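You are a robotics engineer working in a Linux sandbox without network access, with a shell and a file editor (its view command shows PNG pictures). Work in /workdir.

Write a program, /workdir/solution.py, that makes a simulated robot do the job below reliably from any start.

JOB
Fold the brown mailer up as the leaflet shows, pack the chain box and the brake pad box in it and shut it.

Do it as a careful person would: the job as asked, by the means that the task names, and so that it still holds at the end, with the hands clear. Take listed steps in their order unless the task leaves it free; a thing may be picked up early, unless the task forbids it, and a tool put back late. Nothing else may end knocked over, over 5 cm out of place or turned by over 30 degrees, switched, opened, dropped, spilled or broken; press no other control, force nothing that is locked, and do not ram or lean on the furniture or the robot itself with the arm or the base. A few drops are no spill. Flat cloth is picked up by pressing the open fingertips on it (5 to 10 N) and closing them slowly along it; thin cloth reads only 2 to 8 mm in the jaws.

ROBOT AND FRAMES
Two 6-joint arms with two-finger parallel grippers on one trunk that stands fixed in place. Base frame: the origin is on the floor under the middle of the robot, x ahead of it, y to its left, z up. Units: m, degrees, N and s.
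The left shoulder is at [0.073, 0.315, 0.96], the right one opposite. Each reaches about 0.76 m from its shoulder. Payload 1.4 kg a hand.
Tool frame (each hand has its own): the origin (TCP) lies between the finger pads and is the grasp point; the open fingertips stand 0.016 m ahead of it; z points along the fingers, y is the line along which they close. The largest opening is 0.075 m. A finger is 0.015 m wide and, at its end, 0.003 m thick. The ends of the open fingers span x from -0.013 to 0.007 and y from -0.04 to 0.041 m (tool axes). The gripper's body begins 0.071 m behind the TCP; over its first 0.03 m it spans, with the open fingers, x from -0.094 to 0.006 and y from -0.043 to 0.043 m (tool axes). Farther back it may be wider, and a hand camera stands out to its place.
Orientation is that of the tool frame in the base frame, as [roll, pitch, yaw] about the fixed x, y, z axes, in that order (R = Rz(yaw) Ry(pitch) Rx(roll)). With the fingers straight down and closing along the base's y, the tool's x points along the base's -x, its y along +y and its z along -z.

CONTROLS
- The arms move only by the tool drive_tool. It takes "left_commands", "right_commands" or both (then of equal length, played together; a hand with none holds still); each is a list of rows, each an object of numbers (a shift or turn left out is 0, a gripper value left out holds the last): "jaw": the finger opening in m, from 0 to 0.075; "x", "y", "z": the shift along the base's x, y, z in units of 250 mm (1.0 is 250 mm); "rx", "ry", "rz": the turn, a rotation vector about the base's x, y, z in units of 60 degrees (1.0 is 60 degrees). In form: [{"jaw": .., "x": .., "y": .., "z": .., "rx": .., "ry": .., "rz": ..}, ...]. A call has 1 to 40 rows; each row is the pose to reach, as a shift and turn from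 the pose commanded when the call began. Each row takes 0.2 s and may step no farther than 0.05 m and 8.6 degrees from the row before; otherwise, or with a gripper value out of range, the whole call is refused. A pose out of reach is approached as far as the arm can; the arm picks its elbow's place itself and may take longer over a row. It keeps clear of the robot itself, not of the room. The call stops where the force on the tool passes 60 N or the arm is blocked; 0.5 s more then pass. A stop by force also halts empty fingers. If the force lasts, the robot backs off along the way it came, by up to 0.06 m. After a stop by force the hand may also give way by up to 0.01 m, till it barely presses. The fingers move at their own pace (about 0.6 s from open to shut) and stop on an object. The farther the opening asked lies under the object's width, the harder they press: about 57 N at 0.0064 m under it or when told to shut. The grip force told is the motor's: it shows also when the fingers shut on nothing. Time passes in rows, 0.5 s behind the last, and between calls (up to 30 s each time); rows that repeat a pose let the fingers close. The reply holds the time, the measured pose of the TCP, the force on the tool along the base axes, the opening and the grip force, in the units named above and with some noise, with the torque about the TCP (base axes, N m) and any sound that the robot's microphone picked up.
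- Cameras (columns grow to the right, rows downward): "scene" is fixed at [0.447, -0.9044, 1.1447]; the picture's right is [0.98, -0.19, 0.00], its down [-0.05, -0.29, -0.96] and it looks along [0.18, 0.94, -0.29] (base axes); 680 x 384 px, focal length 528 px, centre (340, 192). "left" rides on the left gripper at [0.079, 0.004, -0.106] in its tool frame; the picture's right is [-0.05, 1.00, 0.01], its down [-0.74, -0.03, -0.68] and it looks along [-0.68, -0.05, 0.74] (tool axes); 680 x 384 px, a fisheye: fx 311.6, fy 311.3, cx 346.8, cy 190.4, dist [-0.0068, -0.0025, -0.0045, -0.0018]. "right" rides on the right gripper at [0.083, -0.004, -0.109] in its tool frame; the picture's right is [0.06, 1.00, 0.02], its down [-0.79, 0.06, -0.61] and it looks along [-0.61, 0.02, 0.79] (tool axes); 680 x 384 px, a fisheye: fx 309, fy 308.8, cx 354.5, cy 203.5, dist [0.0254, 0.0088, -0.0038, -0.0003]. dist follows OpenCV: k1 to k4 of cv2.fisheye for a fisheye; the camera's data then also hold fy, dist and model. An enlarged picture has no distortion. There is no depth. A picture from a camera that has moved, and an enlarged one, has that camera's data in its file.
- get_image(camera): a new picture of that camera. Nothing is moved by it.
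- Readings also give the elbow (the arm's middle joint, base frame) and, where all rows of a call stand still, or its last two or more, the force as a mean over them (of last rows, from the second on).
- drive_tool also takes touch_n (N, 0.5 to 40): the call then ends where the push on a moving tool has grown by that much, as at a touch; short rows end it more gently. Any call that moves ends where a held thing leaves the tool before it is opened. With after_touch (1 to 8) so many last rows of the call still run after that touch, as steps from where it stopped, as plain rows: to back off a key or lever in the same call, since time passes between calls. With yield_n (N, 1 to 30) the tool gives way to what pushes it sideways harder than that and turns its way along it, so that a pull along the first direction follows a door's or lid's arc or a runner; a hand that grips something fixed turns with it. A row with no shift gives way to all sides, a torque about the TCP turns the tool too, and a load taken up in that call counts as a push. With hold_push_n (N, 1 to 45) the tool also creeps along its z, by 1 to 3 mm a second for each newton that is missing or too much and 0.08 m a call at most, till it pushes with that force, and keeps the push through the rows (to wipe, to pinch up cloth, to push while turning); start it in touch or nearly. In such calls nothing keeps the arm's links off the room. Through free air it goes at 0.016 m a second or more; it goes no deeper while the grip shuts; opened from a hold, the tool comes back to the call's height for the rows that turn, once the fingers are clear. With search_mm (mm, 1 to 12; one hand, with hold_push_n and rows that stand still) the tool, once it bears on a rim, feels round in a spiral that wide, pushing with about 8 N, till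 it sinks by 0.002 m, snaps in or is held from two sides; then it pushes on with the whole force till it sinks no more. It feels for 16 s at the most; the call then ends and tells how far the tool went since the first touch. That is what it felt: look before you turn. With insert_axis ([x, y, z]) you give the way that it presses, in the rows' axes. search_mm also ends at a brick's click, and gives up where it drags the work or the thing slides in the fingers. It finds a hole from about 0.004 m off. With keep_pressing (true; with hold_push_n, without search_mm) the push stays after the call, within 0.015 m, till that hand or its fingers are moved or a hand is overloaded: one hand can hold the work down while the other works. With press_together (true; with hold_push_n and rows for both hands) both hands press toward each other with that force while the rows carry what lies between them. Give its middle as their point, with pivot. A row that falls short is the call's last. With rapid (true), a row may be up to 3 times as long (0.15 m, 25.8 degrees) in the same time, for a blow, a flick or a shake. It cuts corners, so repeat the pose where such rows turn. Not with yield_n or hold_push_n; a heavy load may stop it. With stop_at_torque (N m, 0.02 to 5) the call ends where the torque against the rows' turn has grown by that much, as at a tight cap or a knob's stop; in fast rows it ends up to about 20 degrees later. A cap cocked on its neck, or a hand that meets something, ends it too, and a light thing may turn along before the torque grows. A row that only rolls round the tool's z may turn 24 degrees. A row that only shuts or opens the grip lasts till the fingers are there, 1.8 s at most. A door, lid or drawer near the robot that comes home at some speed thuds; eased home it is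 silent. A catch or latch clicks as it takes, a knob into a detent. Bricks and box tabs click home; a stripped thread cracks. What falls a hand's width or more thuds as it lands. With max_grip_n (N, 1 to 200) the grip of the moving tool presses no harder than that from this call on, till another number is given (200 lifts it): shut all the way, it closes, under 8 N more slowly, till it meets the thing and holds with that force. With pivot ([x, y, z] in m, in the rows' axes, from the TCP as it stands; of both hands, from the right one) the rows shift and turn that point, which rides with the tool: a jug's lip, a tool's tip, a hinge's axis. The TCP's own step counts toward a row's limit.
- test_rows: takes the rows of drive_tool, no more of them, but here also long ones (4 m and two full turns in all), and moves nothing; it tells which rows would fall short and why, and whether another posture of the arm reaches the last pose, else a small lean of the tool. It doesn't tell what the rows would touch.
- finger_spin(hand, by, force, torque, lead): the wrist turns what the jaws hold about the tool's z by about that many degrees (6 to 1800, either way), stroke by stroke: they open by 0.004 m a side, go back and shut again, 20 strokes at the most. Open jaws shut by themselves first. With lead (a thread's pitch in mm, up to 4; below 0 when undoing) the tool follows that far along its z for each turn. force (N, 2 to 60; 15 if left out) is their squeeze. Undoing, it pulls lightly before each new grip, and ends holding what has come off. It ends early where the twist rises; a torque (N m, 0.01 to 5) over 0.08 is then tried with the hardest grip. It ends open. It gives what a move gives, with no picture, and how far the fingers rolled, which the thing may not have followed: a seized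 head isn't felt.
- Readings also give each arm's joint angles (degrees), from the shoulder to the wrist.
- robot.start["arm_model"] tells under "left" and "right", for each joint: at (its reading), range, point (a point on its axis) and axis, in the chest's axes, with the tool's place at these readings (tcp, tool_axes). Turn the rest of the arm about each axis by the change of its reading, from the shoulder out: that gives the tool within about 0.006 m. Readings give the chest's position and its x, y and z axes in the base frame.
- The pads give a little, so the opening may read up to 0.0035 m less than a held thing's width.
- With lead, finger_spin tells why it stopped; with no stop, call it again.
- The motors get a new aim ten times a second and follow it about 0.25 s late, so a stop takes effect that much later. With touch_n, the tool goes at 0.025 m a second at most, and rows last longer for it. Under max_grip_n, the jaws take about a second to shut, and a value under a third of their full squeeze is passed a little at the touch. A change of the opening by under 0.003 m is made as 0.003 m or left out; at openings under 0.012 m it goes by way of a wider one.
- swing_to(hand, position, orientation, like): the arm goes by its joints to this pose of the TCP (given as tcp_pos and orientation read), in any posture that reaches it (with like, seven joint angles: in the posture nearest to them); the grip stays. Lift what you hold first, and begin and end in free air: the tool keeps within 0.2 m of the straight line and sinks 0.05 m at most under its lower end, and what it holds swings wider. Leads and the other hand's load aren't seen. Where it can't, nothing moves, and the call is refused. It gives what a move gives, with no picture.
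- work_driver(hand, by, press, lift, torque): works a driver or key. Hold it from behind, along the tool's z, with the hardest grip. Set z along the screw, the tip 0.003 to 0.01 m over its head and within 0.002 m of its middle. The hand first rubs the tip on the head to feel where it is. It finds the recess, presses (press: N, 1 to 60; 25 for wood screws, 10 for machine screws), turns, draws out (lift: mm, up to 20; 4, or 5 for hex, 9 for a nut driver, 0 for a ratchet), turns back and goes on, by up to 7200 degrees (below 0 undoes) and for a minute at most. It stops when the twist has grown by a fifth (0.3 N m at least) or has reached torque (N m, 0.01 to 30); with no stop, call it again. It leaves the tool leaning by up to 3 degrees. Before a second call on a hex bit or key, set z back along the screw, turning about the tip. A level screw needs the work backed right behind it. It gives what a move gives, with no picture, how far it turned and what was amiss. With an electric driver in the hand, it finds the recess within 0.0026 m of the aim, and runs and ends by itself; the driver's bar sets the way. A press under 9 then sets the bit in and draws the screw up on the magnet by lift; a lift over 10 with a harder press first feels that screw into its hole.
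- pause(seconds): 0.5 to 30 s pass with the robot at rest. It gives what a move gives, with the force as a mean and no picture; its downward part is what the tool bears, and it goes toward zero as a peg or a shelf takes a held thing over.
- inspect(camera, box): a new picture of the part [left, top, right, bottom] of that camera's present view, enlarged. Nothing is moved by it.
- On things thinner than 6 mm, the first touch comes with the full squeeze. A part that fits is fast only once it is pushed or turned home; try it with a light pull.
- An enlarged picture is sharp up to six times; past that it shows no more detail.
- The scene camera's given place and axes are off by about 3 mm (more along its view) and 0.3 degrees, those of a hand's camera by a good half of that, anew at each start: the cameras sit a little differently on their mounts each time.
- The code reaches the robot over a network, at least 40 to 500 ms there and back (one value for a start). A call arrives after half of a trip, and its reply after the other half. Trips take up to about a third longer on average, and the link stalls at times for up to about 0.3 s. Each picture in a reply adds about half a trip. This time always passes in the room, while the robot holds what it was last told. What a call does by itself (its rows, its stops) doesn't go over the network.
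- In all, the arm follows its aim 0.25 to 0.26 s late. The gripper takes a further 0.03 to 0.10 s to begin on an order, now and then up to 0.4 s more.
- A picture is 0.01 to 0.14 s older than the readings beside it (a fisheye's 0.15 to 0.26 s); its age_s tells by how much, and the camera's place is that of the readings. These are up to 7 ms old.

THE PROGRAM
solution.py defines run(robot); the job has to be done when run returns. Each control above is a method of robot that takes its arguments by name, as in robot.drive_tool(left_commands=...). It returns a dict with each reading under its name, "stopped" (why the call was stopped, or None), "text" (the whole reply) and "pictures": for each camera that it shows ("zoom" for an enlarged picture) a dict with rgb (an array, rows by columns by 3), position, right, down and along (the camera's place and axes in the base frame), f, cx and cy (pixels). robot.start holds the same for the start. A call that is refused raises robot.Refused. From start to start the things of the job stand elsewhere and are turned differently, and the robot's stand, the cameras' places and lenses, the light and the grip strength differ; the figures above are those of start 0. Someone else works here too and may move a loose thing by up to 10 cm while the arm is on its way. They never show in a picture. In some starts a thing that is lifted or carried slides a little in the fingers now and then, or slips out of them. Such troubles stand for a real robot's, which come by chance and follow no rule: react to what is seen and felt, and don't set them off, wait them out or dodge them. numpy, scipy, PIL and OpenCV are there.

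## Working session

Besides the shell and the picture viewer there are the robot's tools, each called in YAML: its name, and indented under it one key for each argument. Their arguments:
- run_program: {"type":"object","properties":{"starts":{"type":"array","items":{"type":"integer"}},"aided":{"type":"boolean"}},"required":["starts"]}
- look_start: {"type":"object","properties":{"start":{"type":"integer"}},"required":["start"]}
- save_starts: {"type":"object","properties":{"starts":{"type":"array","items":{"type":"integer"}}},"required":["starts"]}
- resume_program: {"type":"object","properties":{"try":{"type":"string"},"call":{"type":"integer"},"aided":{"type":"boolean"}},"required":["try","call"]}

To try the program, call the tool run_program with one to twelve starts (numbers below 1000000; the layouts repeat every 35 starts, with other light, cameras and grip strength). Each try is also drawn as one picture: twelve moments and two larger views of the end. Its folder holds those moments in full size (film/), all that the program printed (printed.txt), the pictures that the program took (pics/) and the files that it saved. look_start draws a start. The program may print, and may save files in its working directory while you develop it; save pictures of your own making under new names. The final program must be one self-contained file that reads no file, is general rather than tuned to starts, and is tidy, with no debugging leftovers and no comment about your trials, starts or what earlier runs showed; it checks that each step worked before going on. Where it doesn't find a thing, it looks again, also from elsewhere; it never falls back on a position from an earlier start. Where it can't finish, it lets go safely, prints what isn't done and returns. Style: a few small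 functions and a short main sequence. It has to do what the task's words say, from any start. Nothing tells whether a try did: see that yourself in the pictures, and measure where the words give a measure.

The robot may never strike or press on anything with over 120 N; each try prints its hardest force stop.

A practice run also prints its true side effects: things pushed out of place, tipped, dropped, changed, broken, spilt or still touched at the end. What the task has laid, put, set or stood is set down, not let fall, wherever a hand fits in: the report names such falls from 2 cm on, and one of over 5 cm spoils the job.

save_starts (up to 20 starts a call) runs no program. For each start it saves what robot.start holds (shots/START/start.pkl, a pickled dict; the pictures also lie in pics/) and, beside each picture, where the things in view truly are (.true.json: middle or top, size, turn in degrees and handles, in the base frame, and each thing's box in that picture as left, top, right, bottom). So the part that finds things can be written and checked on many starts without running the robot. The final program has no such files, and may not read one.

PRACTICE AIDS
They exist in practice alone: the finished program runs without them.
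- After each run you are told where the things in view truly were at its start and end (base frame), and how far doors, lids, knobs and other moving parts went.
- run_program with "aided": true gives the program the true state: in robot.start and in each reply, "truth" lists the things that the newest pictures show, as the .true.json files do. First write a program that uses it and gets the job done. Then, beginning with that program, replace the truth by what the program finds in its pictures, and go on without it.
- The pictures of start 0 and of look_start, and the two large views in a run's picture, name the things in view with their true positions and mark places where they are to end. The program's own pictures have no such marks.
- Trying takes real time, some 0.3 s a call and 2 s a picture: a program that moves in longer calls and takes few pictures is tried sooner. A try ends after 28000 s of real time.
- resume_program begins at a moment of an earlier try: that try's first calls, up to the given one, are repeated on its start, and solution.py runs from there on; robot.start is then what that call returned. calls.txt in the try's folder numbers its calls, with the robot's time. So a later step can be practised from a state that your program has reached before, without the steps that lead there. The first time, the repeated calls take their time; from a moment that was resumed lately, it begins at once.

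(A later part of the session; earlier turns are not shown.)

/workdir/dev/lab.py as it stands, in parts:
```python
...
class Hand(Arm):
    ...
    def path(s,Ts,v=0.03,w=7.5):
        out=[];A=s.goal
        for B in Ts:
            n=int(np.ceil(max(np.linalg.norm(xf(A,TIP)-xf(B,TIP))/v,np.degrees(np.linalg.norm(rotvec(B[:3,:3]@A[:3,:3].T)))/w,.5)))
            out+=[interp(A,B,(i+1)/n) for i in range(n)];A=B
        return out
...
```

View /tmp/s.png

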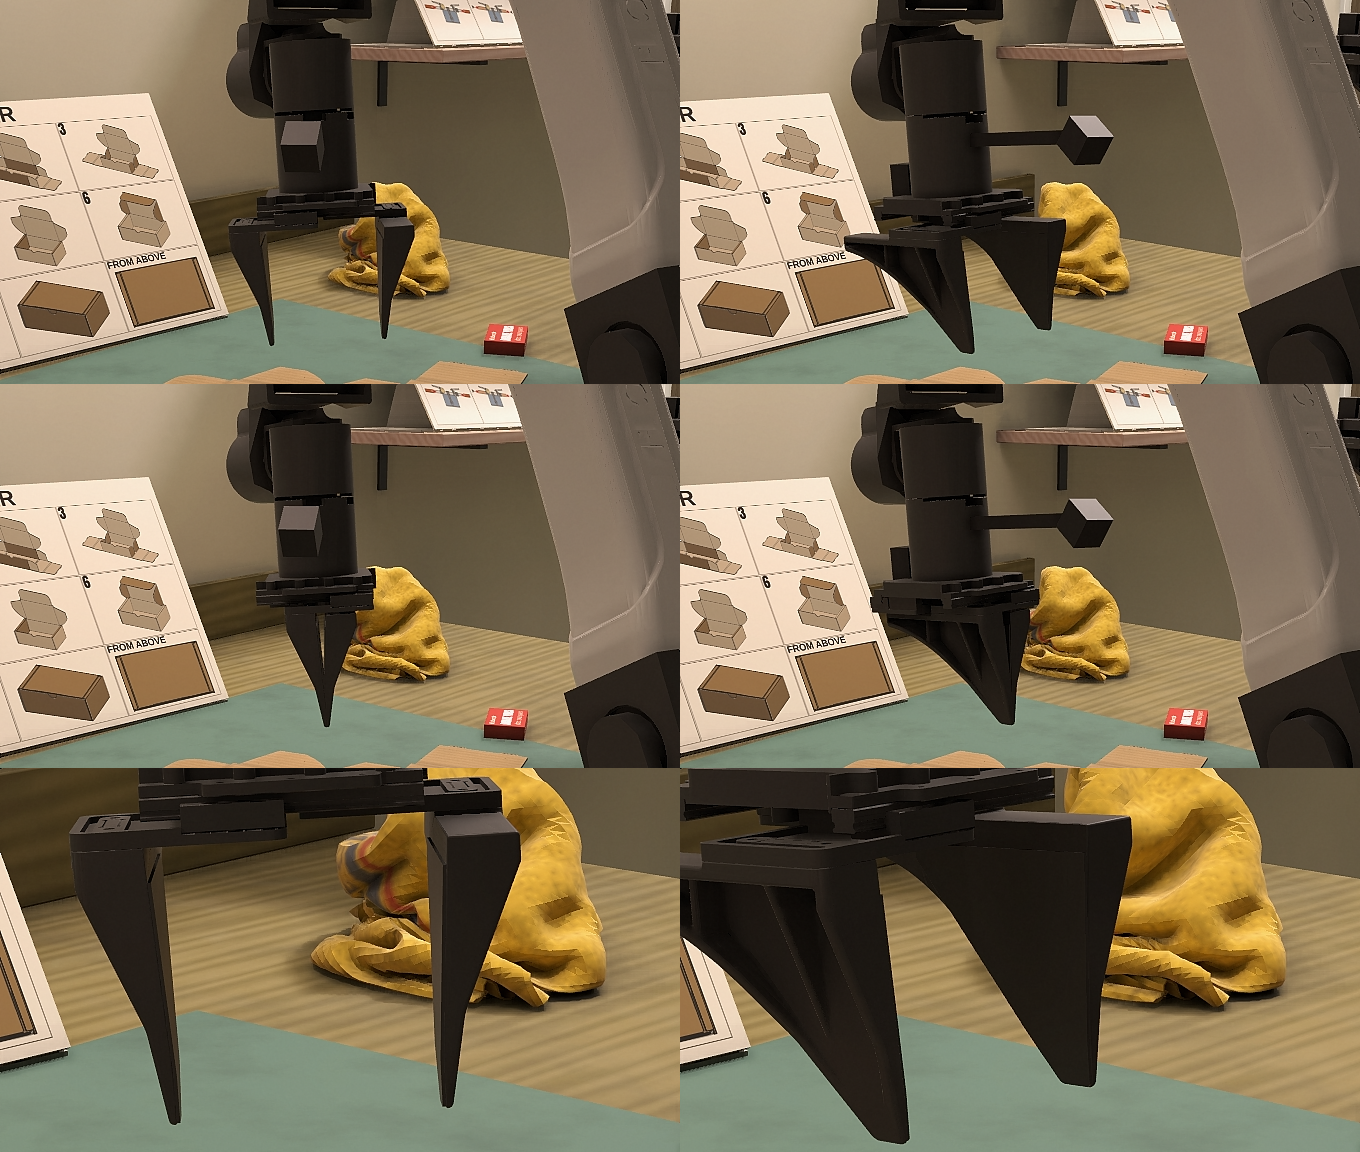

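```bash
mkdir -p /workdir/src && cd /workdir/src && cat > a_geometry.py <<'E'
"""Fold the mailer as the leaflet shows, pack the chain box and the brake pad box, and shut it.

Lengths are in mm and angles in degrees. The world frame lies under the base frame, z = 0 on the mat.
The mailer's frame lies under the middle of its floor, x to its right side and y toward its lid.
A hand's pose is that of the point between its fingertips.
"""
import cv2
import numpy as np
from numpy.linalg import inv, norm
from scipy.spatial.transform import Rotation

X, Y, Z = np.eye(3)
LEFT, RIGHT = -1, 1


class Trouble(Exception):
    """A step did not work."""


# ---------------------------------------------------------------- geometry

def rot(axis, angle=1.0):
    return cv2.Rodrigues(np.radians(angle) * np.asarray(axis, float))[0]


def pose(turn=np.eye(3), place=(0, 0, 0)):
    result = np.eye(4)
    result[:3, :3], result[:3, 3] = turn, place
    return result


def shift(x=0, y=0, z=0):
    return pose(place=(x, y, z))


def from_axes(axes, metres):
    return pose(Rotation.from_matrix(np.transpose(axes)).as_matrix(), 1000 * np.array(metres))


def about(point, axis, angle=1.0):
    turn = rot(axis, angle)
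    return pose(turn, point - turn @ point)


def lying(x, y, yaw):
    return pose(rot(Z, yaw), (x, y, 0))


def twist(six):
    return pose(rot(six[3:]), six[:3])


def untwist(frame):
    return np.r_[frame[:3, 3], Rotation.from_matrix(frame[:3, :3]).as_rotvec(degrees=True)]


def carry(frame, points):
    return np.asarray(points, float) @ frame[:3, :3].T + frame[:3, 3]


def heading(angle):
    return rot(Z, angle)[:, 0]


def bearing(vector):
    return np.degrees(np.arctan2(vector[1], vector[0]))


def wrap(angle, period=360):
    return (angle + period / 2) % period - period / 2


def hand_at(point, camera, lean=0, toward=0):
    """Fingers down with the camera on the given bearing, then leaning toward another bearing."""
    return pose(rot(heading(toward + 90), lean) @ rot(Z, camera) @ np.diag([1.0, -1, -1]), point)


def jacobian(function, values, step=0.01):
    here = function(values)
    return here, np.array([function(values + d) - here for d in step * np.eye(len(values))]).T / step


E
cat > b_mailer.py <<'E'
# ---------------------------------------------------------------- the mailer's cut

CARD = 3.0
FLOOR, FRONT, BACK, LID, FLAP = 'floor', 'front wall', 'back wall', 'lid', 'tuck flap'
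FRONT_EAR, BACK_EAR, OUTER, RIM, INNER, WING = (
    {LEFT: 'left ' + name, RIGHT: 'right ' + name}
    for name in ('front ear', 'back ear', 'outer wall', 'wall top', 'inner wall', 'wing'))


def cut_panels():
    """Each panel of the flat blank: its parent, a point on its crease, the way out from that, its outline."""
    def mirrored(half, flip):
        return np.vstack([half, np.multiply(half[::-1], flip)])

    ear = np.array([(90, 56.8), (135.4, 56.8), (139.4, 60.5), (139.4, 98.5), (114.8, 112.7), (90, 114.4)])
    wing = np.array([(82.3, 119.2), (91.2, 120.4), (99.9, 124.1), (108.8, 130.1), (117.8, 138.8),
                     (126.7, 149.7), (135.4, 162.9), (135.4, 194.7), (82.3, 214.1)])
    flap = [(77.3, 221.2), (77.3, 255.6), (75.5, 263.8), (71.1, 270.8), (64.1, 275.2), (55.9, 277)]
    panels = {FLOOR: (None, 0, Y, mirrored([(93.3, -54), (93.3, 54)], (-1, 1))),
              FRONT: (FLOOR, 54, -Y, mirrored([(90, -117), (90, -54)], (-1, 1))),
              BACK: (FLOOR, 54, Y, mirrored([(90, 54), (90, 117)], (-1, 1))),
              LID: (BACK, 117, Y, mirrored([(82.3, 117), (82.3, 221.2)], (-1, 1))),
              FLAP: (LID, 221.2, Y, mirrored(flap, (-1, 1)))}
    for s in (LEFT, RIGHT):
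        panels[FRONT_EAR[s]] = FRONT, 90, s * X, ear * (s, -1)
        panels[BACK_EAR[s]] = BACK, 90, s * X, ear * (s, 1)
        panels[WING[s]] = LID, 82.3, s * X, wing * (s, 1)
        panels[OUTER[s]] = FLOOR, 93.3, s * X, mirrored([(s * 93.3, 55.3), (s * 156.3, 55.3)], (1, -1))
        panels[RIM[s]] = OUTER[s], 156.3, s * X, mirrored([(s * 156.3, 51.3), (s * 163.2, 51.3)], (1, -1))
        panels[INNER[s]] = RIM[s], 163.2, s * X, mirrored([(s * 163.2, 51.3), (s * 223.4, 47.8)], (1, -1))
    return {name: (parent, reach * out + CARD / 2 * Z, out, outline)
            for name, (parent, reach, out, outline) in panels.items()}


PANELS = cut_panels()


def sides_of(outline):
    """The start, the run and the outward normal of each side of a convex outline."""
    run = np.roll(outline, -1, 0) - outline
    normal = run[:, ::-1] * (1, -1) / norm(run, axis=1)[:, None]
    return outline, run, normal * np.sign(((outline - outline.mean(0)) * normal).sum(1))[:, None]


def outside(outline, points):
    """How far points lie outside a convex outline."""
    start, _, normal = sides_of(outline)
    return (points[..., :2] @ normal.T - (start * normal).sum(1)).max(-1)


def cut_edges(name):
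    """Points along a panel's plain cut edges, with their outward normals."""
    rows = np.array([(*(start + run * part), 0, *normal, 0)
                     for start, run, normal in zip(*sides_of(PANELS[name][3]))
                     for part in np.arange(2, norm(run) - 1, 4) / norm(run)])
    points, normals = rows[:, :3], rows[:, 3:]
    x, y = abs(points[:, :2]).T
    plain = ~((x > 223) & (y > 16) & (y < 41)) & ~((x < 13) & (points[:, 1] < -116))
    for panel in PANELS.values():
        plain &= outside(panel[3], points + 0.5 * normals) > 0
    return points[plain], normals[plain]


EDGES = {name: cut_edges(name) for name in PANELS}


class Mailer:
    """Where the mailer is thought to lie (x, y, yaw) and how far each crease is folded."""

    def __init__(self, place, angles=None):
        self.place = np.array(place, float)
        self.angles = dict(angles or dict.fromkeys(PANELS, 0.0))

    @property
    def frame(self):
        return lying(*self.place)

    def folds(self, changes={}):
        """For each panel, the motion from the flat blank to its folded place, in the mailer's frame."""
        angles, folds = {**self.angles, **changes}, {None: np.eye(4)}
        for name, (parent, crease, out, _) in PANELS.items():
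            folds[name] = folds[parent] @ about(crease, (out[1], -out[0], 0), angles[name])
        return folds

    def spot(self, name, flat_point, changes={}):
        return carry(self.folds(changes)[name], flat_point)


E
cat > c_arm.py <<'E'
# ---------------------------------------------------------------- the arms

JOINTS = [0, 1, 3, 4, 5, 6]
TIPS = shift(1.5, 0, 16)
LINK_WEIGHTS = np.array([14.4, 9.6, 4.6, 3.9, 6.9])
# An arm's errors: joint offsets, sag of four joints per N m, camera mount, shoulder place and tilt.
USUAL_ERRORS = np.r_[np.zeros(6), 0.04, 0.1, 0.4, 0.6, np.zeros(6), 0, 0, -740, 0, 0]
ERROR_SPREAD = np.r_[[3] * 6, 0.05, 0.08, 0.25, 0.35, [1.7] * 3, [0.2] * 3, 2, 2, 30, 0.5, 0.8]


class Arm:
    """One arm's kinematics, with the errors between its readings and its true pose."""

    def __init__(self, start, side):
        self.side, self.name = side, 'left' if side == LEFT else 'right'
        model = {key: np.array(value) for key, value in start['arm_model'][self.name].items()}
        chest = from_axes(start['chest axes'], start['chest position'])
        self.zero, self.range = model['at'][JOINTS], model['range'][JOINTS]
        self.points = carry(chest, 1000 * model['point'][JOINTS])
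        axes = model['axis'][JOINTS] @ chest[:3, :3].T
        self.axes = axes / norm(axes, axis=1)[:, None]
        self.tips = chest @ from_axes(model['tool_axes'], model['tcp']) @ TIPS
        self.errors = USUAL_ERRORS.copy()
        self.read(start)
        self.aim, self.jaw = self.joints, self.opening

    def read(self, reply):
        self.joints = np.array(reply[self.name + '_joint angles'])[JOINTS]
        self.opening = 1000 * reply[self.name + '_grip_width']
        self.force = np.array(reply[self.name + '_wrist_force'])

    def chain(self, joints):
        """The hand's pose and each joint's point and axis, in the base frame of a faultless arm."""
        frame, points, axes = np.eye(4), np.zeros((6, 3)), np.zeros((6, 3))
        for j, angle in enumerate(joints - self.zero):
            points[j], axes[j] = carry(frame, self.points[j]), frame[:3, :3] @ self.axes[j]
            frame = frame @ about(self.points[j], self.axes[j], angle)
        return frame @ self.tips, points, axes

    def slack(self, joints, errors):
        """How far the joints truly stand from their readings."""
        hand, points, axes = self.chain(joints)
        centres = np.vstack([(points[1:4] + points[2:5]) / 2, points[5] - 40 * hand[:3, 2],
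                             carry(hand, (-42, 0, -106))])
        levers = np.array([LINK_WEIGHTS[j:] @ (centres[j:] - points[j + 1]) for j in range(4)]) / 1000
        torques = axes[1:5, 1] * levers[:, 0] - axes[1:5, 0] * levers[:, 1]
        return errors[:6] + np.r_[0, errors[6:10] * torques, 0]

    def stand(self, errors):
        return shift(*errors[16:19]) @ about(self.points[1], (*errors[19:], 0))

    def true_pose(self, joints, errors=None):
        errors = self.errors if errors is None else errors
        return self.stand(errors) @ self.chain(joints + self.slack(joints, errors))[0]

    @property
    def goal(self):
        return self.true_pose(self.aim)

    @property
    def hand(self):
        return self.true_pose(self.joints)

    def solve(self, target, seed=None):
        """The joint readings that bring the hand to a pose, and their margin to the joints' limits."""
        target = inv(self.stand(self.errors)) @ target
        if seed is None:
            swing = bearing(carry(target, (-45, 0, -190)) - self.points[0])
            seed = (swing, 40, 70, 50, 90, wrap(swing - bearing(-target[:3, 0])))
        joints = np.array(seed, float)
        for _ in range(40):
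            hand, points, axes = self.chain(joints)
            turn = cv2.Rodrigues(target[:3, :3] @ hand[:3, :3].T)[0].ravel()
            miss = np.r_[target[:3, 3] - hand[:3, 3], 200 * turn]
            if norm(miss) < 0.05:
                break
            slope = np.hstack([np.cross(axes, hand[:3, 3] - points), 200 * axes])
            step = np.degrees(np.linalg.solve(slope @ slope.T + 10 * np.eye(6), slope @ miss))
            joints += step * min(1, 25 / abs(step).max())
        joints = wrap(joints - self.slack(joints - self.errors[:6], self.errors))
        margin = min((joints - self.range[:, 0]).min(), (self.range[:, 1] - joints).min())
        return joints, margin if norm(miss) < 1 else -norm(miss)


E
cd /workdir && python - <<'E'
import pickle,numpy as np
np.set_printoptions(precision=3,suppress=True,linewidth=200)
s=pickle.load(open('shots/0/start.pkl','rb'))
for k,v in s['arm_model']['right'].items(): print(k,np.array(v).tolist())
print(s.keys()); print({k:v for k,v in s['pictures']['left'].items() if k!='rgb'})
for st in range(0,35,3):
    s=pickle.load(open(f'shots/{st}/start.pkl','rb')); print(st,s['left_tcp_pos'],s['right_tcp_pos'],s['chest position'],s['chest axes'][0])
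E
```

```text
at [-20.27, 5.65, 0.0, 97.16, 77.25, 90.56, -20.16]
range [[-148.0, 173.0], [-88.0, 118.0], [0.0, 0.0], [2.0, 175.0], [-88.0, 88.0], [2.0, 178.0], [-118.0, 118.0]]
point [[0.06, -0.3, -0.0409], [0.0788, -0.3069, 0.0], [0.0788, -0.3069, 0.0], [0.1032, -0.3159, 0.2627], [0.3398, -0.4033, 0.2669], [0.3767, -0.417, 0.1929], [0.3395, -0.4036, 0.1576]]
axis [[0.0, 0.0, 1.0], [0.3465, 0.9381, 0.0], [0.0, 0.0, 0.0], [0.3465, 0.9381, 0.0], [0.3465, 0.9381, 0.0], [-0.9381, 0.3465, 0.001], [-0.0044, -0.0089, -1.0]]
slides [False, False, False, False, False, False, False]
tcp [0.2949, -0.4047, 0.0268]
tool_axes [[-1.0, 0.002, 0.0044], [0.0019, 1.0, -0.0089], [-0.0044, -0.0089, -1.0]]
dict_keys(['stopped', 'text', 'time_s', 'left_tcp_pos', 'left_orientation', 'left_wrist_force', 'left_torque', 'left_grip_width', 'left_grasp_force', 'left_joint angles', 'left_elbow', 'right_tcp_pos', 'right_orientation', 'right_wrist_force', 'right_torque', 'right_grip_width', 'right_grasp_force', 'right_joint angles', 'right_elbow', 'chest position', 'chest axes', 'pictures', 'arm_model'])
{'position': array([0.182, 0.59 , 1.055]), 'right': array([ 0.047,  0.999, -0.007]), 'down': array([ 0.737, -0.03 ,  0.675]), 'along': array([ 0.674, -0.037, -0.738]), 'f': 311.6, 'cx': 346.8, 'cy': 190.4, 'fy': 311.3, 'dist': array([-0.007, -0.003, -0.004, -0.002]), 'model': 'fisheye', 'age_s': 0.164}
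0 [0.26, 0.5872, 0.9488] [0.2952, -0.4043, 0.9869] [-0.0001, 0.0001, 0.96] [1.0, 0.0005, 0.0]
3 [0.3156, 0.2384, 1.0137] [0.2723, -0.0177, 0.9602] [-0.0001, -0.0001, 0.96] [1.0, -0.0002, 0.0]
6 [0.3102, 0.2926, 1.0045] [0.2736, -0.0216, 0.9509] [0.0001, 0.0001, 0.9601] [1.0, 0.0004, 0.0]
9 [0.3607, 0.1604, 0.9447] [0.3104, -0.1192, 0.9448] [-0.0001, -0.0, 0.9598] [1.0, 0.0, 0.0]
12 [0.2817, 0.5721, 0.9462] [0.2875, -0.422, 1.0078] [0.0, 0.0001, 0.9601] [1.0, -0.0001, 0.0]
15 [0.3584, 0.1671, 0.9541] [0.3418, -0.5067, 0.9531] [-0.0001, -0.0, 0.9601] [1.0, 0.0, 0.0]
18 [0.3493, 0.1837, 0.959] [0.3169, -0.1023, 0.9591] [0.0002, 0.0001, 0.96] [1.0, 0.0, 0.0]
21 [0.2704, 0.0436, 0.9789] [0.2896, -0.1655, 0.9978] [-0.0, 0.0, 0.9599] [1.0, -0.0003, 0.0]
24 [0.3518, 0.1791, 0.9603] [0.3153, -0.1071, 0.9892] [-0.0002, 0.0, 0.96] [1.0, -0.0001, 0.0]
27 [0.3311, 0.2149, 0.9563] [0.2699, -0.0436, 0.9831] [-0.0001, -0.0001, 0.9601] [1.0, -0.0001, 0.0]
30 [0.2922, 0.267, 1.0229] [0.294, -0.4119, 0.9566] [-0.0001, -0.0001, 0.96] [1.0, 0.0003, 0.0]
33 [0.2783, 0.4362, 0.9844] [0.2981, -0.5529, 0.9614] [0.0001, 0.0002, 0.9601] [1.0, -0.0001, 0.0]
```

```bash
cd /workdir/src && python - <<'E'
import re
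s=open('c_arm.py').read()
s=s.replace("""        self.aim, self.jaw = self.joints, self.opening
""","""        self.aim, self.order, self.jaw = self.joints, self.reading, self.opening
""")
s=s.replace("""        self.opening = 1000 * reply[self.name + '_grip_width']
""","""        turn = Rotation.from_euler('xyz', reply[self.name + '_orientation'], degrees=True).as_matrix()
        self.reading = from_axes(turn.T, reply[self.name + '_tcp_pos']) @ TIPS
        self.opening = 1000 * reply[self.name + '_grip_width']
""")
s=s.replace("""    @property
    def goal(self):""","""    def correction(self, joints, errors=None):
        \"\"\"What takes a pose that is read at these joints to the true one.\"\"\"
        return self.true_pose(joints, errors) @ inv(self.chain(joints)[0])

    @property
    def goal(self):""")
s=s.replace("return self.true_pose(self.joints)\n","return self.correction(self.joints) @ self.reading\n")
open('c_arm.py','w').write(s)
E
cat > d_motion.py <<'E'
class Rig:
    """Moves the hands, in true poses of the world frame, and takes pictures."""

    def __init__(self, robot):
        self.robot = robot
        self.arms = {side: Arm(robot.start, side) for side in (LEFT, RIGHT)}
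        self.unsure = set(self.arms)

    def call(self, control, **arguments):
        reply = getattr(self.robot, control)(**arguments)
        for arm in self.arms.values():
            arm.read(reply)
        return reply

    def wait(self, seconds):
        self.call('pause', seconds=seconds)

    def play(self, tracks, **options):
        """Run rows of joint angles, for one arm or both."""
        count = max(map(len, tracks.values()))
        for first in range(0, count, 40):
            commands = {}
            for side, track in tracks.items():
                arm, rows = self.arms[side], []
                begin = arm.order @ inv(TIPS)
                for row in range(first, min(count, first + 40)):
                    arm.aim = track[min(row, len(track) - 1)]
                    arm.order = arm.chain(arm.aim)[0]
                    tcp = arm.order @ inv(TIPS)
                    values = *(tcp - begin)[:3, 3] / 250, *untwist(tcp @ inv(begin))[3:] / 60, min(arm.jaw, 75) / 1000
                    rows.append(dict(zip(('x', 'y', 'z', 'rx', 'ry', 'rz', 'jaw'), map(float, values))))
                commands[arm.name + '_commands'] = rows
            reply = self.call('drive_tool', **commands, **options)
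            if reply['stopped'] or 'out of reach' in reply['text']:
                for side in tracks:
                    self.arms[side].aim, self.arms[side].order = self.arms[side].joints, self.arms[side].reading
                self.unsure |= set(tracks)
                raise Trouble('a move fell short (%s)' % (reply['stopped'] or 'out of reach'))

    def joints_for(self, side, target, seed=None):
        joints, margin = self.arms[side].solve(target, seed)
        if margin < 0:
            raise Trouble('a place is out of reach for the %s hand' % self.arms[side].name)
        return joints

    def trace(self, paths, pace=10, **options):
        """Take hands along straight lines through poses, by so many mm a row; two hands keep in step."""
        tracks = {side: [self.arms[side].aim] for side in paths}
        last = [self.arms[side].goal for side in paths]
        for poses in zip(*paths.values()):
            steps = [np.r_[(b - a)[:3, 3], untwist(b @ inv(a))[3:]] for a, b in zip(last, poses)]
            count = 1 + int(max(max(norm(step[:3]) / pace, norm(step[3:]) / 7) for step in steps))
            for side, start, step in zip(paths, last, steps):
                for part in np.arange(1, count + 1) / count:
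                    target = pose(rot(step[3:], part) @ start[:3, :3], start[:3, 3] + part * step[:3])
                    tracks[side].append(self.joints_for(side, target, tracks[side][-1]))
            last = poses
        self.play({side: track[1:] for side, track in tracks.items()}, **options)

    def glide(self, targets):
        """Take hands through free air to poses, joint by joint."""
        tracks = {}
        for side, target in targets.items():
            arm, end = self.arms[side], self.joints_for(side, target)
            poses = [arm.chain(joints)[0] for joints in np.linspace(arm.aim, end, 9)]
            steps = [untwist(inv(a) @ b) for a, b in zip(poses, poses[1:])]
            count = 1 + int(8 * max(max(norm(step[:3]) / 40, norm(step[3:]) / 8) for step in steps))
            tracks[side] = np.linspace(arm.aim, end, count + 1)[1:]
        self.play(tracks)
        for side in self.unsure & set(targets):
            self.restate(self.arms[side])

    def restate(self, arm):
        """Rows are relative: give the pose once outright, so that the robot's order is known."""
        tcp = arm.order @ inv(TIPS)
        angles = Rotation.from_matrix(tcp[:3, :3]).as_euler('xyz', degrees=True)
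        self.call('swing_to', hand=arm.name, position=list(tcp[:3, 3] / 1000), orientation=list(angles))
        self.unsure.discard(arm.side)

    def grip(self, side, jaw, **options):
        self.arms[side].jaw = jaw
        self.play({side: [self.arms[side].aim] * 2}, **options)

    def look(self, side):
        arm = self.arms[side]
        return View(self.robot.get_image(camera=arm.name)['pictures'][arm.name], arm)


E
cat > e_vision.py <<'E'
# ---------------------------------------------------------------- pictures

def sample(image, pixels):
    flat = pixels.reshape(-1, pixels.shape[-2], 2).astype(np.float32)
    return cv2.remap(image, flat, None, cv2.INTER_LINEAR).reshape(pixels.shape[:-1] + image.shape[2:])


def blurred(image, sigma):
    return cv2.GaussianBlur(image.astype(np.float32), (0, 0), sigma)


class View:
    """A picture of a hand's camera, with the places that show the mat and that may show card."""

    def __init__(self, picture, arm):
        self.picture, self.arm, self.joints = picture, arm, arm.joints
        self.told = from_axes([picture[key] for key in ('right', 'down', 'along')], picture['position'])
        self.camera = self.placed(arm.errors)
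        self.rgb = blurred(picture['rgb'], 0.6)
        soft = blurred(picture['rgb'], 1.5)
        redness = (soft[..., 0] - soft[..., 1]) / (soft[..., 0] + soft[..., 1] + 30)
        self.mat = blurred((redness < -0.07) & (soft[..., 1] > 40) & (soft[..., 1] > 0.9 * soft[..., 2]), 1)
        self.card = blurred((redness > -0.04) & (soft.max(-1) > 70), 1)

    def placed(self, errors):
        return self.arm.correction(self.joints, errors) @ self.told @ twist(errors[10:16])

    def pixels(self, points, camera=None):
        camera, picture = self.camera if camera is None else camera, self.picture
        rays = (points - camera[:3, 3]) @ camera[:3, :3]
        across = np.hypot(rays[..., 0], rays[..., 1]) + 1e-9
        angle = np.arctan2(across, rays[..., 2])
        radius = np.where(angle < 1.15, angle * np.polyval([*picture['dist'][::-1], 1], angle ** 2), 9)
        focal, centre = (picture['f'], picture['fy']), (picture['cx'] - 0.5, picture['cy'] - 0.5)
        return rays[..., :2] * (radius / across)[..., None] * focal + centre

    def across(self, points, normals, camera=None):
        """The pixels of points on level edges and the edges' outward normals in the picture."""
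        pixels = self.pixels(points, camera)
        along = self.pixels(points + np.cross(Z, normals), camera) - pixels
        return pixels, along[:, ::-1] * (-1, 1) / (norm(along, axis=1)[:, None] + 1e-9)


CELL = 4
GRID = np.stack(np.meshgrid(np.arange(0, 900, CELL), np.arange(-700, 700, CELL), 0, indexing='ij'), -1)[:, :, 0]
BLANK_EDGE, BLANK_NORMALS = (np.vstack(part) for part in zip(*EDGES.values()))


def search_blank(view):
    """Roughly where the flat blank lies, by its outline against the mat."""
    pixels = view.pixels(GRID)
    mat, card = sample(view.mat, pixels), sample(view.card, pixels)
    best = (-np.inf, None)
    for yaw in range(0, 360, 5):
        shape = np.zeros((161, 161), np.float32)
        for *_, outline in PANELS.values():
            cv2.fillConvexPoly(shape, np.int32(80.5 + (outline @ rot(Z, yaw)[:2, :2].T)[:, ::-1] / CELL), 1)
        ring = cv2.dilate(shape, np.ones((17, 17))) - shape
        score = cv2.matchTemplate(card - 2 * mat, shape, cv2.TM_CCORR) + 3 * cv2.matchTemplate(mat, ring, cv2.TM_CCORR)
        _, top, _, (column, row) = cv2.minMaxLoc(score)
        best = max(best, (top, (*GRID[row + 80, column + 80, :2], wrap(yaw))))
    return np.array(best[1], float)


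def peak(profiles):
    """The height and the fractional index of each row's highest value."""
    index = np.clip(profiles.argmax(1), 1, profiles.shape[1] - 2)
    before, top, after = (profiles[np.arange(len(index)), index + k] for k in (-1, 0, 1))
    return top, index + np.clip((before - after) / (2 * (before - 2 * top + after) - 1e-6), -1, 1)


def sight_blank(view, camera, doubt):
    """The camera's pose in the flat blank's frame and its weight, from a guess off by up to doubt degrees."""
    edge, normals = BLANK_EDGE + CARD * Z, BLANK_NORMALS

    def contrast(trial):
        inner, outer = (view.pixels(edge[::3] + gap * normals[::3], trial) for gap in (-7, 7))
        return sample(view.card, inner) @ sample(view.mat, outer)

    turns = np.arange(-doubt, doubt + 0.1)
    camera = max((camera @ pose(rot((a, b, c))) for a in turns for b in turns for c in turns[::2]), key=contrast)
    near_mat, red = cv2.dilate(view.mat, np.ones((5, 5))), view.rgb[..., 0].copy()
    for reach in (16, 12, 8, 5, 3, 2, 2):
        pixels, out = view.across(edge, normals, camera)
        line = pixels[:, None] + np.arange(-reach - 1, reach + 1.1, 0.5)[:, None] * out[:, None]
        likely = sample(view.card, line - 3 * out[:, None]) * sample(near_mat, line + 3 * out[:, None]) > 0.3
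        shades = sample(red, line)
        drop, index = peak((shades[:, :-2] - shades[:, 2:]) * likely[:, 1:-1])
        seen = (drop > 10) & (pixels > 3).all(1) & (pixels < np.subtract(red.shape[::-1], 4)).all(1)
        found = pixels + (index / 2 - reach - 0.4)[:, None] * out
        for _ in range(3):
            miss, slope = jacobian(lambda move: ((view.pixels(edge[seen], camera @ twist(move)) - found[seen])
                                                 * out[seen]).sum(1), np.zeros(6))
            weighted = slope.T / (1 + (5 * miss / reach) ** 2)
            weight = weighted @ slope + 0.02 * np.eye(6)
            camera = camera @ twist(-np.linalg.solve(weight, weighted @ miss))
    if (abs(miss) < 1).sum() < max(100, 0.8 * seen.sum()):
        return None
    return camera, np.linalg.cholesky(inv(0.5 * inv(weight) + np.diag([0.1] * 3 + [0.004] * 3))).T


def calibrate(arms, place, sights):
    """Fit both arms' errors and the blank's place to the cameras' poses as seen against the blank."""
    size = len(USUAL_ERRORS)
    usual, spread = np.r_[place, USUAL_ERRORS, USUAL_ERRORS], np.r_[[100] * 3, ERROR_SPREAD, ERROR_SPREAD]
    values = np.r_[place, arms[LEFT].errors, arms[RIGHT].errors]
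    for _ in range(2):
        normal, pull = np.diag(spread ** -2.0), (usual - values) / spread ** 2
        for view, camera, weight in sights:
            own = np.r_[:3, 3 + size * (view.arm.side == RIGHT) + np.arange(size)]
            miss, slope = jacobian(lambda v: weight @ untwist(inv(lying(*v[:3]) @ camera) @ view.placed(v[3:])),
                                   values[own])
            normal[np.ix_(own, own)] += slope.T @ slope
            pull[own] -= slope.T @ miss
        values = values + np.linalg.solve(normal, pull)
    place, arms[LEFT].errors, arms[RIGHT].errors = np.split(values, [3, 3 + size])
    return place


E
cat > /workdir/dev/build.py <<'E'
import glob
def source(): return ''.join(open(f).read() for f in sorted(glob.glob('/workdir/src/*.py')))
def load(g):
    for f in sorted(glob.glob('/workdir/src/*.py')): exec(compile(open(f).read(),f,'exec'),g)
E
cat > /tmp/t1.py <<'E'
import sys,pickle,time;sys.path.insert(0,'/workdir/dev');import build;build.load(globals())
np.set_printoptions(precision=2,suppress=True,linewidth=200)
for st in (24,27,1):
    s,log=pickle.load(open(f'/workdir/runs/006_start{st}/log.pkl','rb'))
    arms={k:Arm(s,k) for k in (LEFT,RIGHT)};place=None;sights=[];t0=time.time()
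    for i,(side,r,pic,T) in enumerate(log):
        a=arms[LEFT if side=='left' else RIGHT];a.read(r);v=View(pic,a)
        if not sights: place=search_blank(v);print(place,time.time()-t0)
        n=sum(x[0].arm is a for x in sights)
        o=sight_blank(v,inv(lying(*place))@v.camera,8 if n<2 else 2)
        if o is None: print('miss',i,end=';');continue
        sights.append((v,*o))
        if n<5: place=calibrate(arms,place,sights)
    place=calibrate(arms,place,sights);print(st,place,[(t['centre'],t['yaw']) for t in s['truth'] if t['name']=='brown mailer'],time.time()-t0)
    for a in arms.values(): print(a.errors)
    def err(S):
        E=[]
        for v,c,w in S:
            Xx=inv(v.told)@v.arm.chain(v.joints)[0];E.append(((lying(*place)@c@Xx)-(v.placed(v.arm.errors)@Xx))[:3,3])
        return np.sqrt((np.array(E)**2).mean(0))
    print(err(sights))
    full={k:a.errors.copy() for k,a in arms.items()};pf=place
    for n in (4,6,8,12):
        S=sum([[x for x in sights if x[0].arm is a][:n] for a in arms.values()],[])
        place=calibrate(arms,place,S)
        D=np.array([(inv(lying(*place))@v.arm.true_pose(v.joints)-inv(lying(*pf))@v.arm.true_pose(v.joints,full[v.arm.side]))[:3,3] for v,_,_ in sights])
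        print(n,err(sights),np.sqrt((D**2).mean(0)))
E
python /tmp/t1.py
```

```text
[492.   4. -95.] 0.3006148338317871
24 [464.97  27.5  -89.73] [([0.466, 0.01, 0.749], -93.0)] 6.806704044342041
[  -2.74   -0.32   -0.18    3.25   -0.31    0.58    0.05    0.1     0.55    0.58   -0.62   -0.85    2.08   -0.01   -0.15   -0.1     0.25   -0.95 -750.75    0.04   -0.53]
[   2.96   -0.9    -0.19   -4.36    0.59   -1.52    0.1     0.17    0.57    1.05    0.44    1.24    4.8    -0.01    0.08    0.04   -0.25    0.95 -747.97   -0.04   -0.78]
[0.82 0.91 0.74]
4 [2.91 2.58 1.78] [1.67 1.96 4.63]
6 [1.8  1.74 1.75] [0.8  1.47 4.95]
8 [0.97 1.11 0.99] [0.94 0.99 2.53]
12 [0.82 1.08 0.84] [0.73 0.66 1.71]
[ 388.   76. -100.] 0.2989630699157715
27 [389.86  80.46 -97.49] [([0.391, 0.082, 0.745], -97.0)] 6.466922998428345
[   0.84    0.02   -0.09   -0.29    1.36    1.83    0.05    0.07    0.4     0.94    0.21   -0.17    2.02   -0.06   -0.15   -0.14   -0.05    0.79 -744.61   -0.1    -0.89]
[  -0.26    1.3    -0.98    1.39    0.61    1.43    0.01    0.15    0.37    1.13   -1.06    0.33    1.24    0.07   -0.1    -0.05    0.05   -0.79 -744.4     0.05   -1.34]
[0.52 0.66 0.4 ]
4 [1.05 0.97 0.88] [0.9  0.74 1.1 ]
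6 [0.99 0.87 0.52] [0.79 0.69 0.5 ]
8 [0.9  0.79 0.52] [0.45 0.62 0.65]
12 [0.52 0.72 0.39] [0.26 0.22 0.46]
[408. -28. -85.] 0.2847299575805664
1 [398.03 -25.52 -88.08] [([0.404, -0.023, 0.743], -88.0)] 6.34971809387207
[   0.21    0.44    0.3     0.65   -0.61   -0.44    0.03    0.04    0.4     1.07    0.46   -1.43   -1.21   -0.03    0.14    0.12   -0.     -0.08 -740.49   -0.09   -0.88]
[   0.19    0.37   -1.65    1.97    1.39   -1.39    0.03    0.27    0.46    0.89   -0.85    0.68   -0.89   -0.     -0.04   -0.      0.      0.09 -742.5     0.11   -0.42]
[0.69 0.59 0.4 ]
4 [1.57 1.09 2.43] [1.04 1.38 2.47]
6 [1.58 1.04 2.36] [1.04 1.37 2.38]
8 [1.57 1.03 1.09] [0.86 1.4  1.22]
12 [1.44 0.92 1.34] [0.81 1.21 1.39]
```

```bash
cd /workdir && cat > /tmp/t2.py <<'E'
import sys,pickle,time;sys.path.insert(0,'/workdir/dev');import build;build.load(globals())
ims=[]
for st in (24,27):
    s,log=pickle.load(open(f'/workdir/runs/006_start{st}/log.pkl','rb'))
    for side in (LEFT,RIGHT):
        a=Arm(s,side);L=[l for l in log if l[0]==a.name][:10]
        a.read(L[0][1]);v=View(L[0][2],a)
        im=np.mean([l[2]['rgb'] for l in L],0)
        C=inv(a.reading)@v.told
        print(C[:3,3],[round(l[1][a.name+'_grip_width']*1000,1) for l in L],np.std([(inv((a.read(l[1]),a.reading)[1])@View(l[2],a).told)[:3,3] for l in L],0))
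        for y in (-1,1):
            P=np.array([(5.5,y*37.5,0),(5.5,y*40,0),(-5.5,y*37.5,0),(7.5,y*37.5,-28),(7.5,y*44,-28)]);u=v.pixels(P,C);c=u[0].astype(int)
            k=5;cr=cv2.resize(255*(im[c[1]-20:c[1]+50,c[0]-32:c[0]+32]/255)**.6,None,fx=k,fy=k,interpolation=cv2.INTER_CUBIC).clip(0,255).astype('uint8')
            for p in u: cv2.circle(cr,tuple(((p-c+[32,20]+.5)*k).astype(int)),2,(255,0,0),-1)
            ims.append(cr)
cv2.imwrite('/tmp/s.png',np.vstack([np.hstack(ims[:4]),np.hstack(ims[4:])])[...,::-1])
E
python /tmp/t2.py
```

```text
[  77.64780121    5.69642925 -123.39379059] [74.9, 74.9, 74.9, 74.9, 74.9, 74.9, 74.9, 74.9, 74.9, 74.9] [0.3345653  0.28667565 0.3530851 ]
[  81.57752452   -3.54543214 -127.30873654] [74.9, 74.9, 74.9, 74.9, 74.9, 74.9, 74.9, 74.9, 74.9, 74.9] [0.42339905 0.26025538 0.23109421]
[  75.85725621    8.78494466 -125.16198816] [74.9, 74.9, 74.9, 74.9, 74.9, 74.9, 74.9, 74.9, 74.9, 74.9] [0.17517389 0.32551948 0.33407379]
[  77.90505036   -7.32322612 -127.60012695] [74.9, 74.9, 74.9, 74.9, 74.9, 74.9, 74.9, 74.9, 74.9, 74.9] [0.17422381 0.229056   0.21015454]
```

View /tmp/s.png

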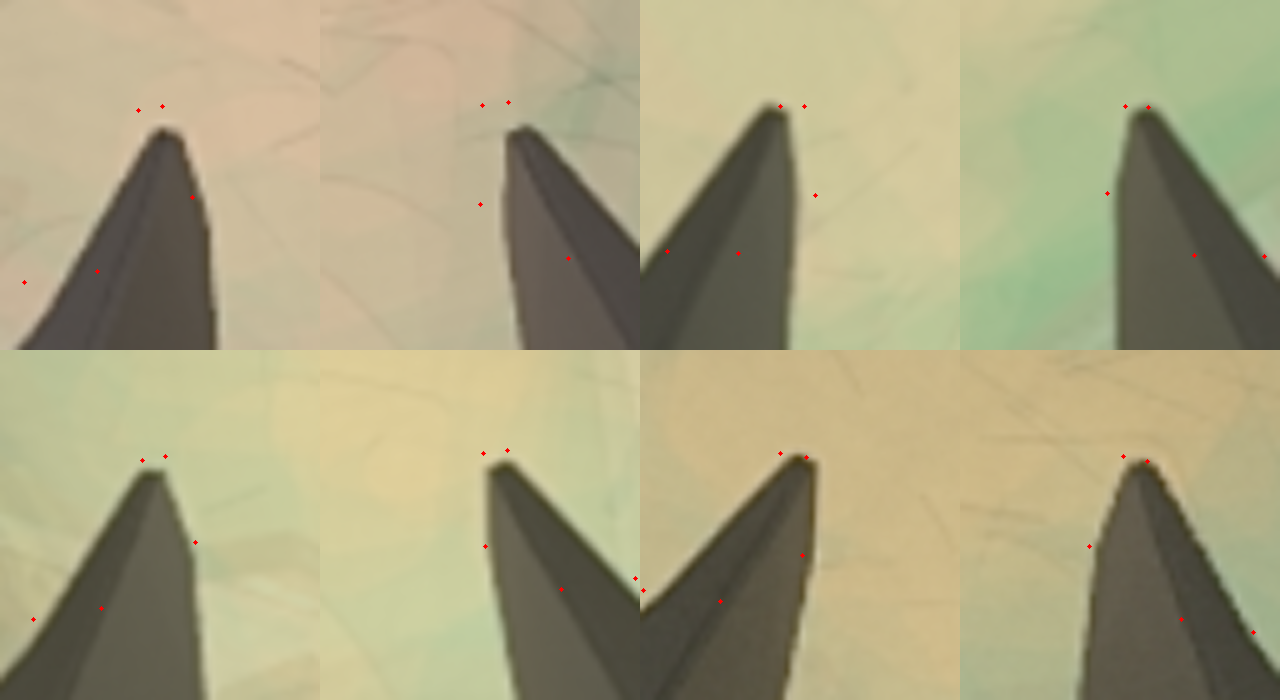

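```bash
cd /workdir && cat > /tmp/t3.py <<'E'
import sys,pickle,time;sys.path.insert(0,'/workdir/dev');import build;build.load(globals())
from scipy.optimize import least_squares
np.set_printoptions(precision=2,suppress=True,linewidth=200)
def apex(grey,guess):
    steps=np.arange(-10,10,.125)
    patch=guess+np.stack(np.meshgrid(steps,steps+3),-1)
    sh=sample(grey,patch); 
    hi,lo=np.median(sh[:40]),np.percentile(sh,2)
    dark=patch[sh<(hi+lo)/2]
    return dark[:400].mean(0),hi,lo,sh[:24].std()
D=[]
for st in range(35):
    s=pickle.load(open(f'/workdir/shots/{st}/start.pkl','rb'))
    for side in (LEFT,RIGHT):
        a=Arm(s,side);v=View(s['pictures'][a.name],a);C=inv(a.reading)@v.told
        o=[apex(v.rgb[...,1].copy(),u) for u in v.pixels(np.array([(5.5,-38.3,0),(5.5,38.3,0)]),C)]
        if all(x[1]>2*x[2] and x[3]<.15*(x[1]-x[2]) for x in o): D.append((v,C,np.array([x[0] for x in o]),a.opening))
print(len(D))
def res(p): return np.concatenate([(v.pixels(np.array([(p[0],p[1]-p[2],-1),(p[0],p[1]+p[2],-1)]),C)-u).ravel() for v,C,u,w in D])
r=least_squares(res,[5.5,0,38.3]);print(r.x,r.fun.reshape(-1,4).std(0));p=r.x
P=np.array([(p[0],p[1]-p[2],-1),(p[0],p[1]+p[2],-1)])
F=[least_squares(lambda t:(v.pixels(P,C@shift(*t))-u).ravel(),np.zeros(3)) for v,C,u,w in D]
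print(np.std([f.x for f in F],0),np.mean([f.x for f in F],0),np.std([f.fun for f in F],0))
for st in (24,27,1):
    s,log=pickle.load(open(f'/workdir/runs/006_start{st}/log.pkl','rb'))
    for side in (LEFT,RIGHT):
        a=Arm(s,side);L=[l for l in log if l[0]==a.name]
        Cs=[inv((a.read(l[1]),a.reading)[1])@View(l[2],a).told for l in L];C=np.mean(Cs,0);v=View(L[0][2],a)
        for sub in (L[:8],L[8:16]):
            im=blurred(np.mean([l[2]['rgb'][...,1] for l in sub],0),.6)
            u=np.array([apex(im,g)[0] for g in v.pixels(P,C)])
            print(st,side,least_squares(lambda t:(v.pixels(P,C@shift(*t))-u).ravel(),np.zeros(3)).x)
E
python /tmp/t3.py
```

```text
65
[ 4.21 -0.15 39.18] [2.97 2.34 2.74 2.35]
[1.33 1.08 1.98] [-0.01  0.13 -0.12] [0.02 0.2  0.02 0.2 ]
24 -1 [-1.56 -0.73  0.8 ]
24 -1 [-1.6  -0.72  0.94]
24 1 [0.44 0.52 4.35]
24 1 [0.43 0.5  4.26]
27 -1 [-0.35 -0.05  0.81]
27 -1 [-0.35 -0.07  0.88]
27 1 [-1.04  1.05 -0.8 ]
27 1 [-1.02  1.07 -0.89]
1 -1 [ 0.39 -0.78 -3.88]
1 -1 [ 0.4  -0.77 -3.91]
1 1 [ 0.21  1.07 -1.34]
1 1 [ 0.23  1.05 -1.15]
```

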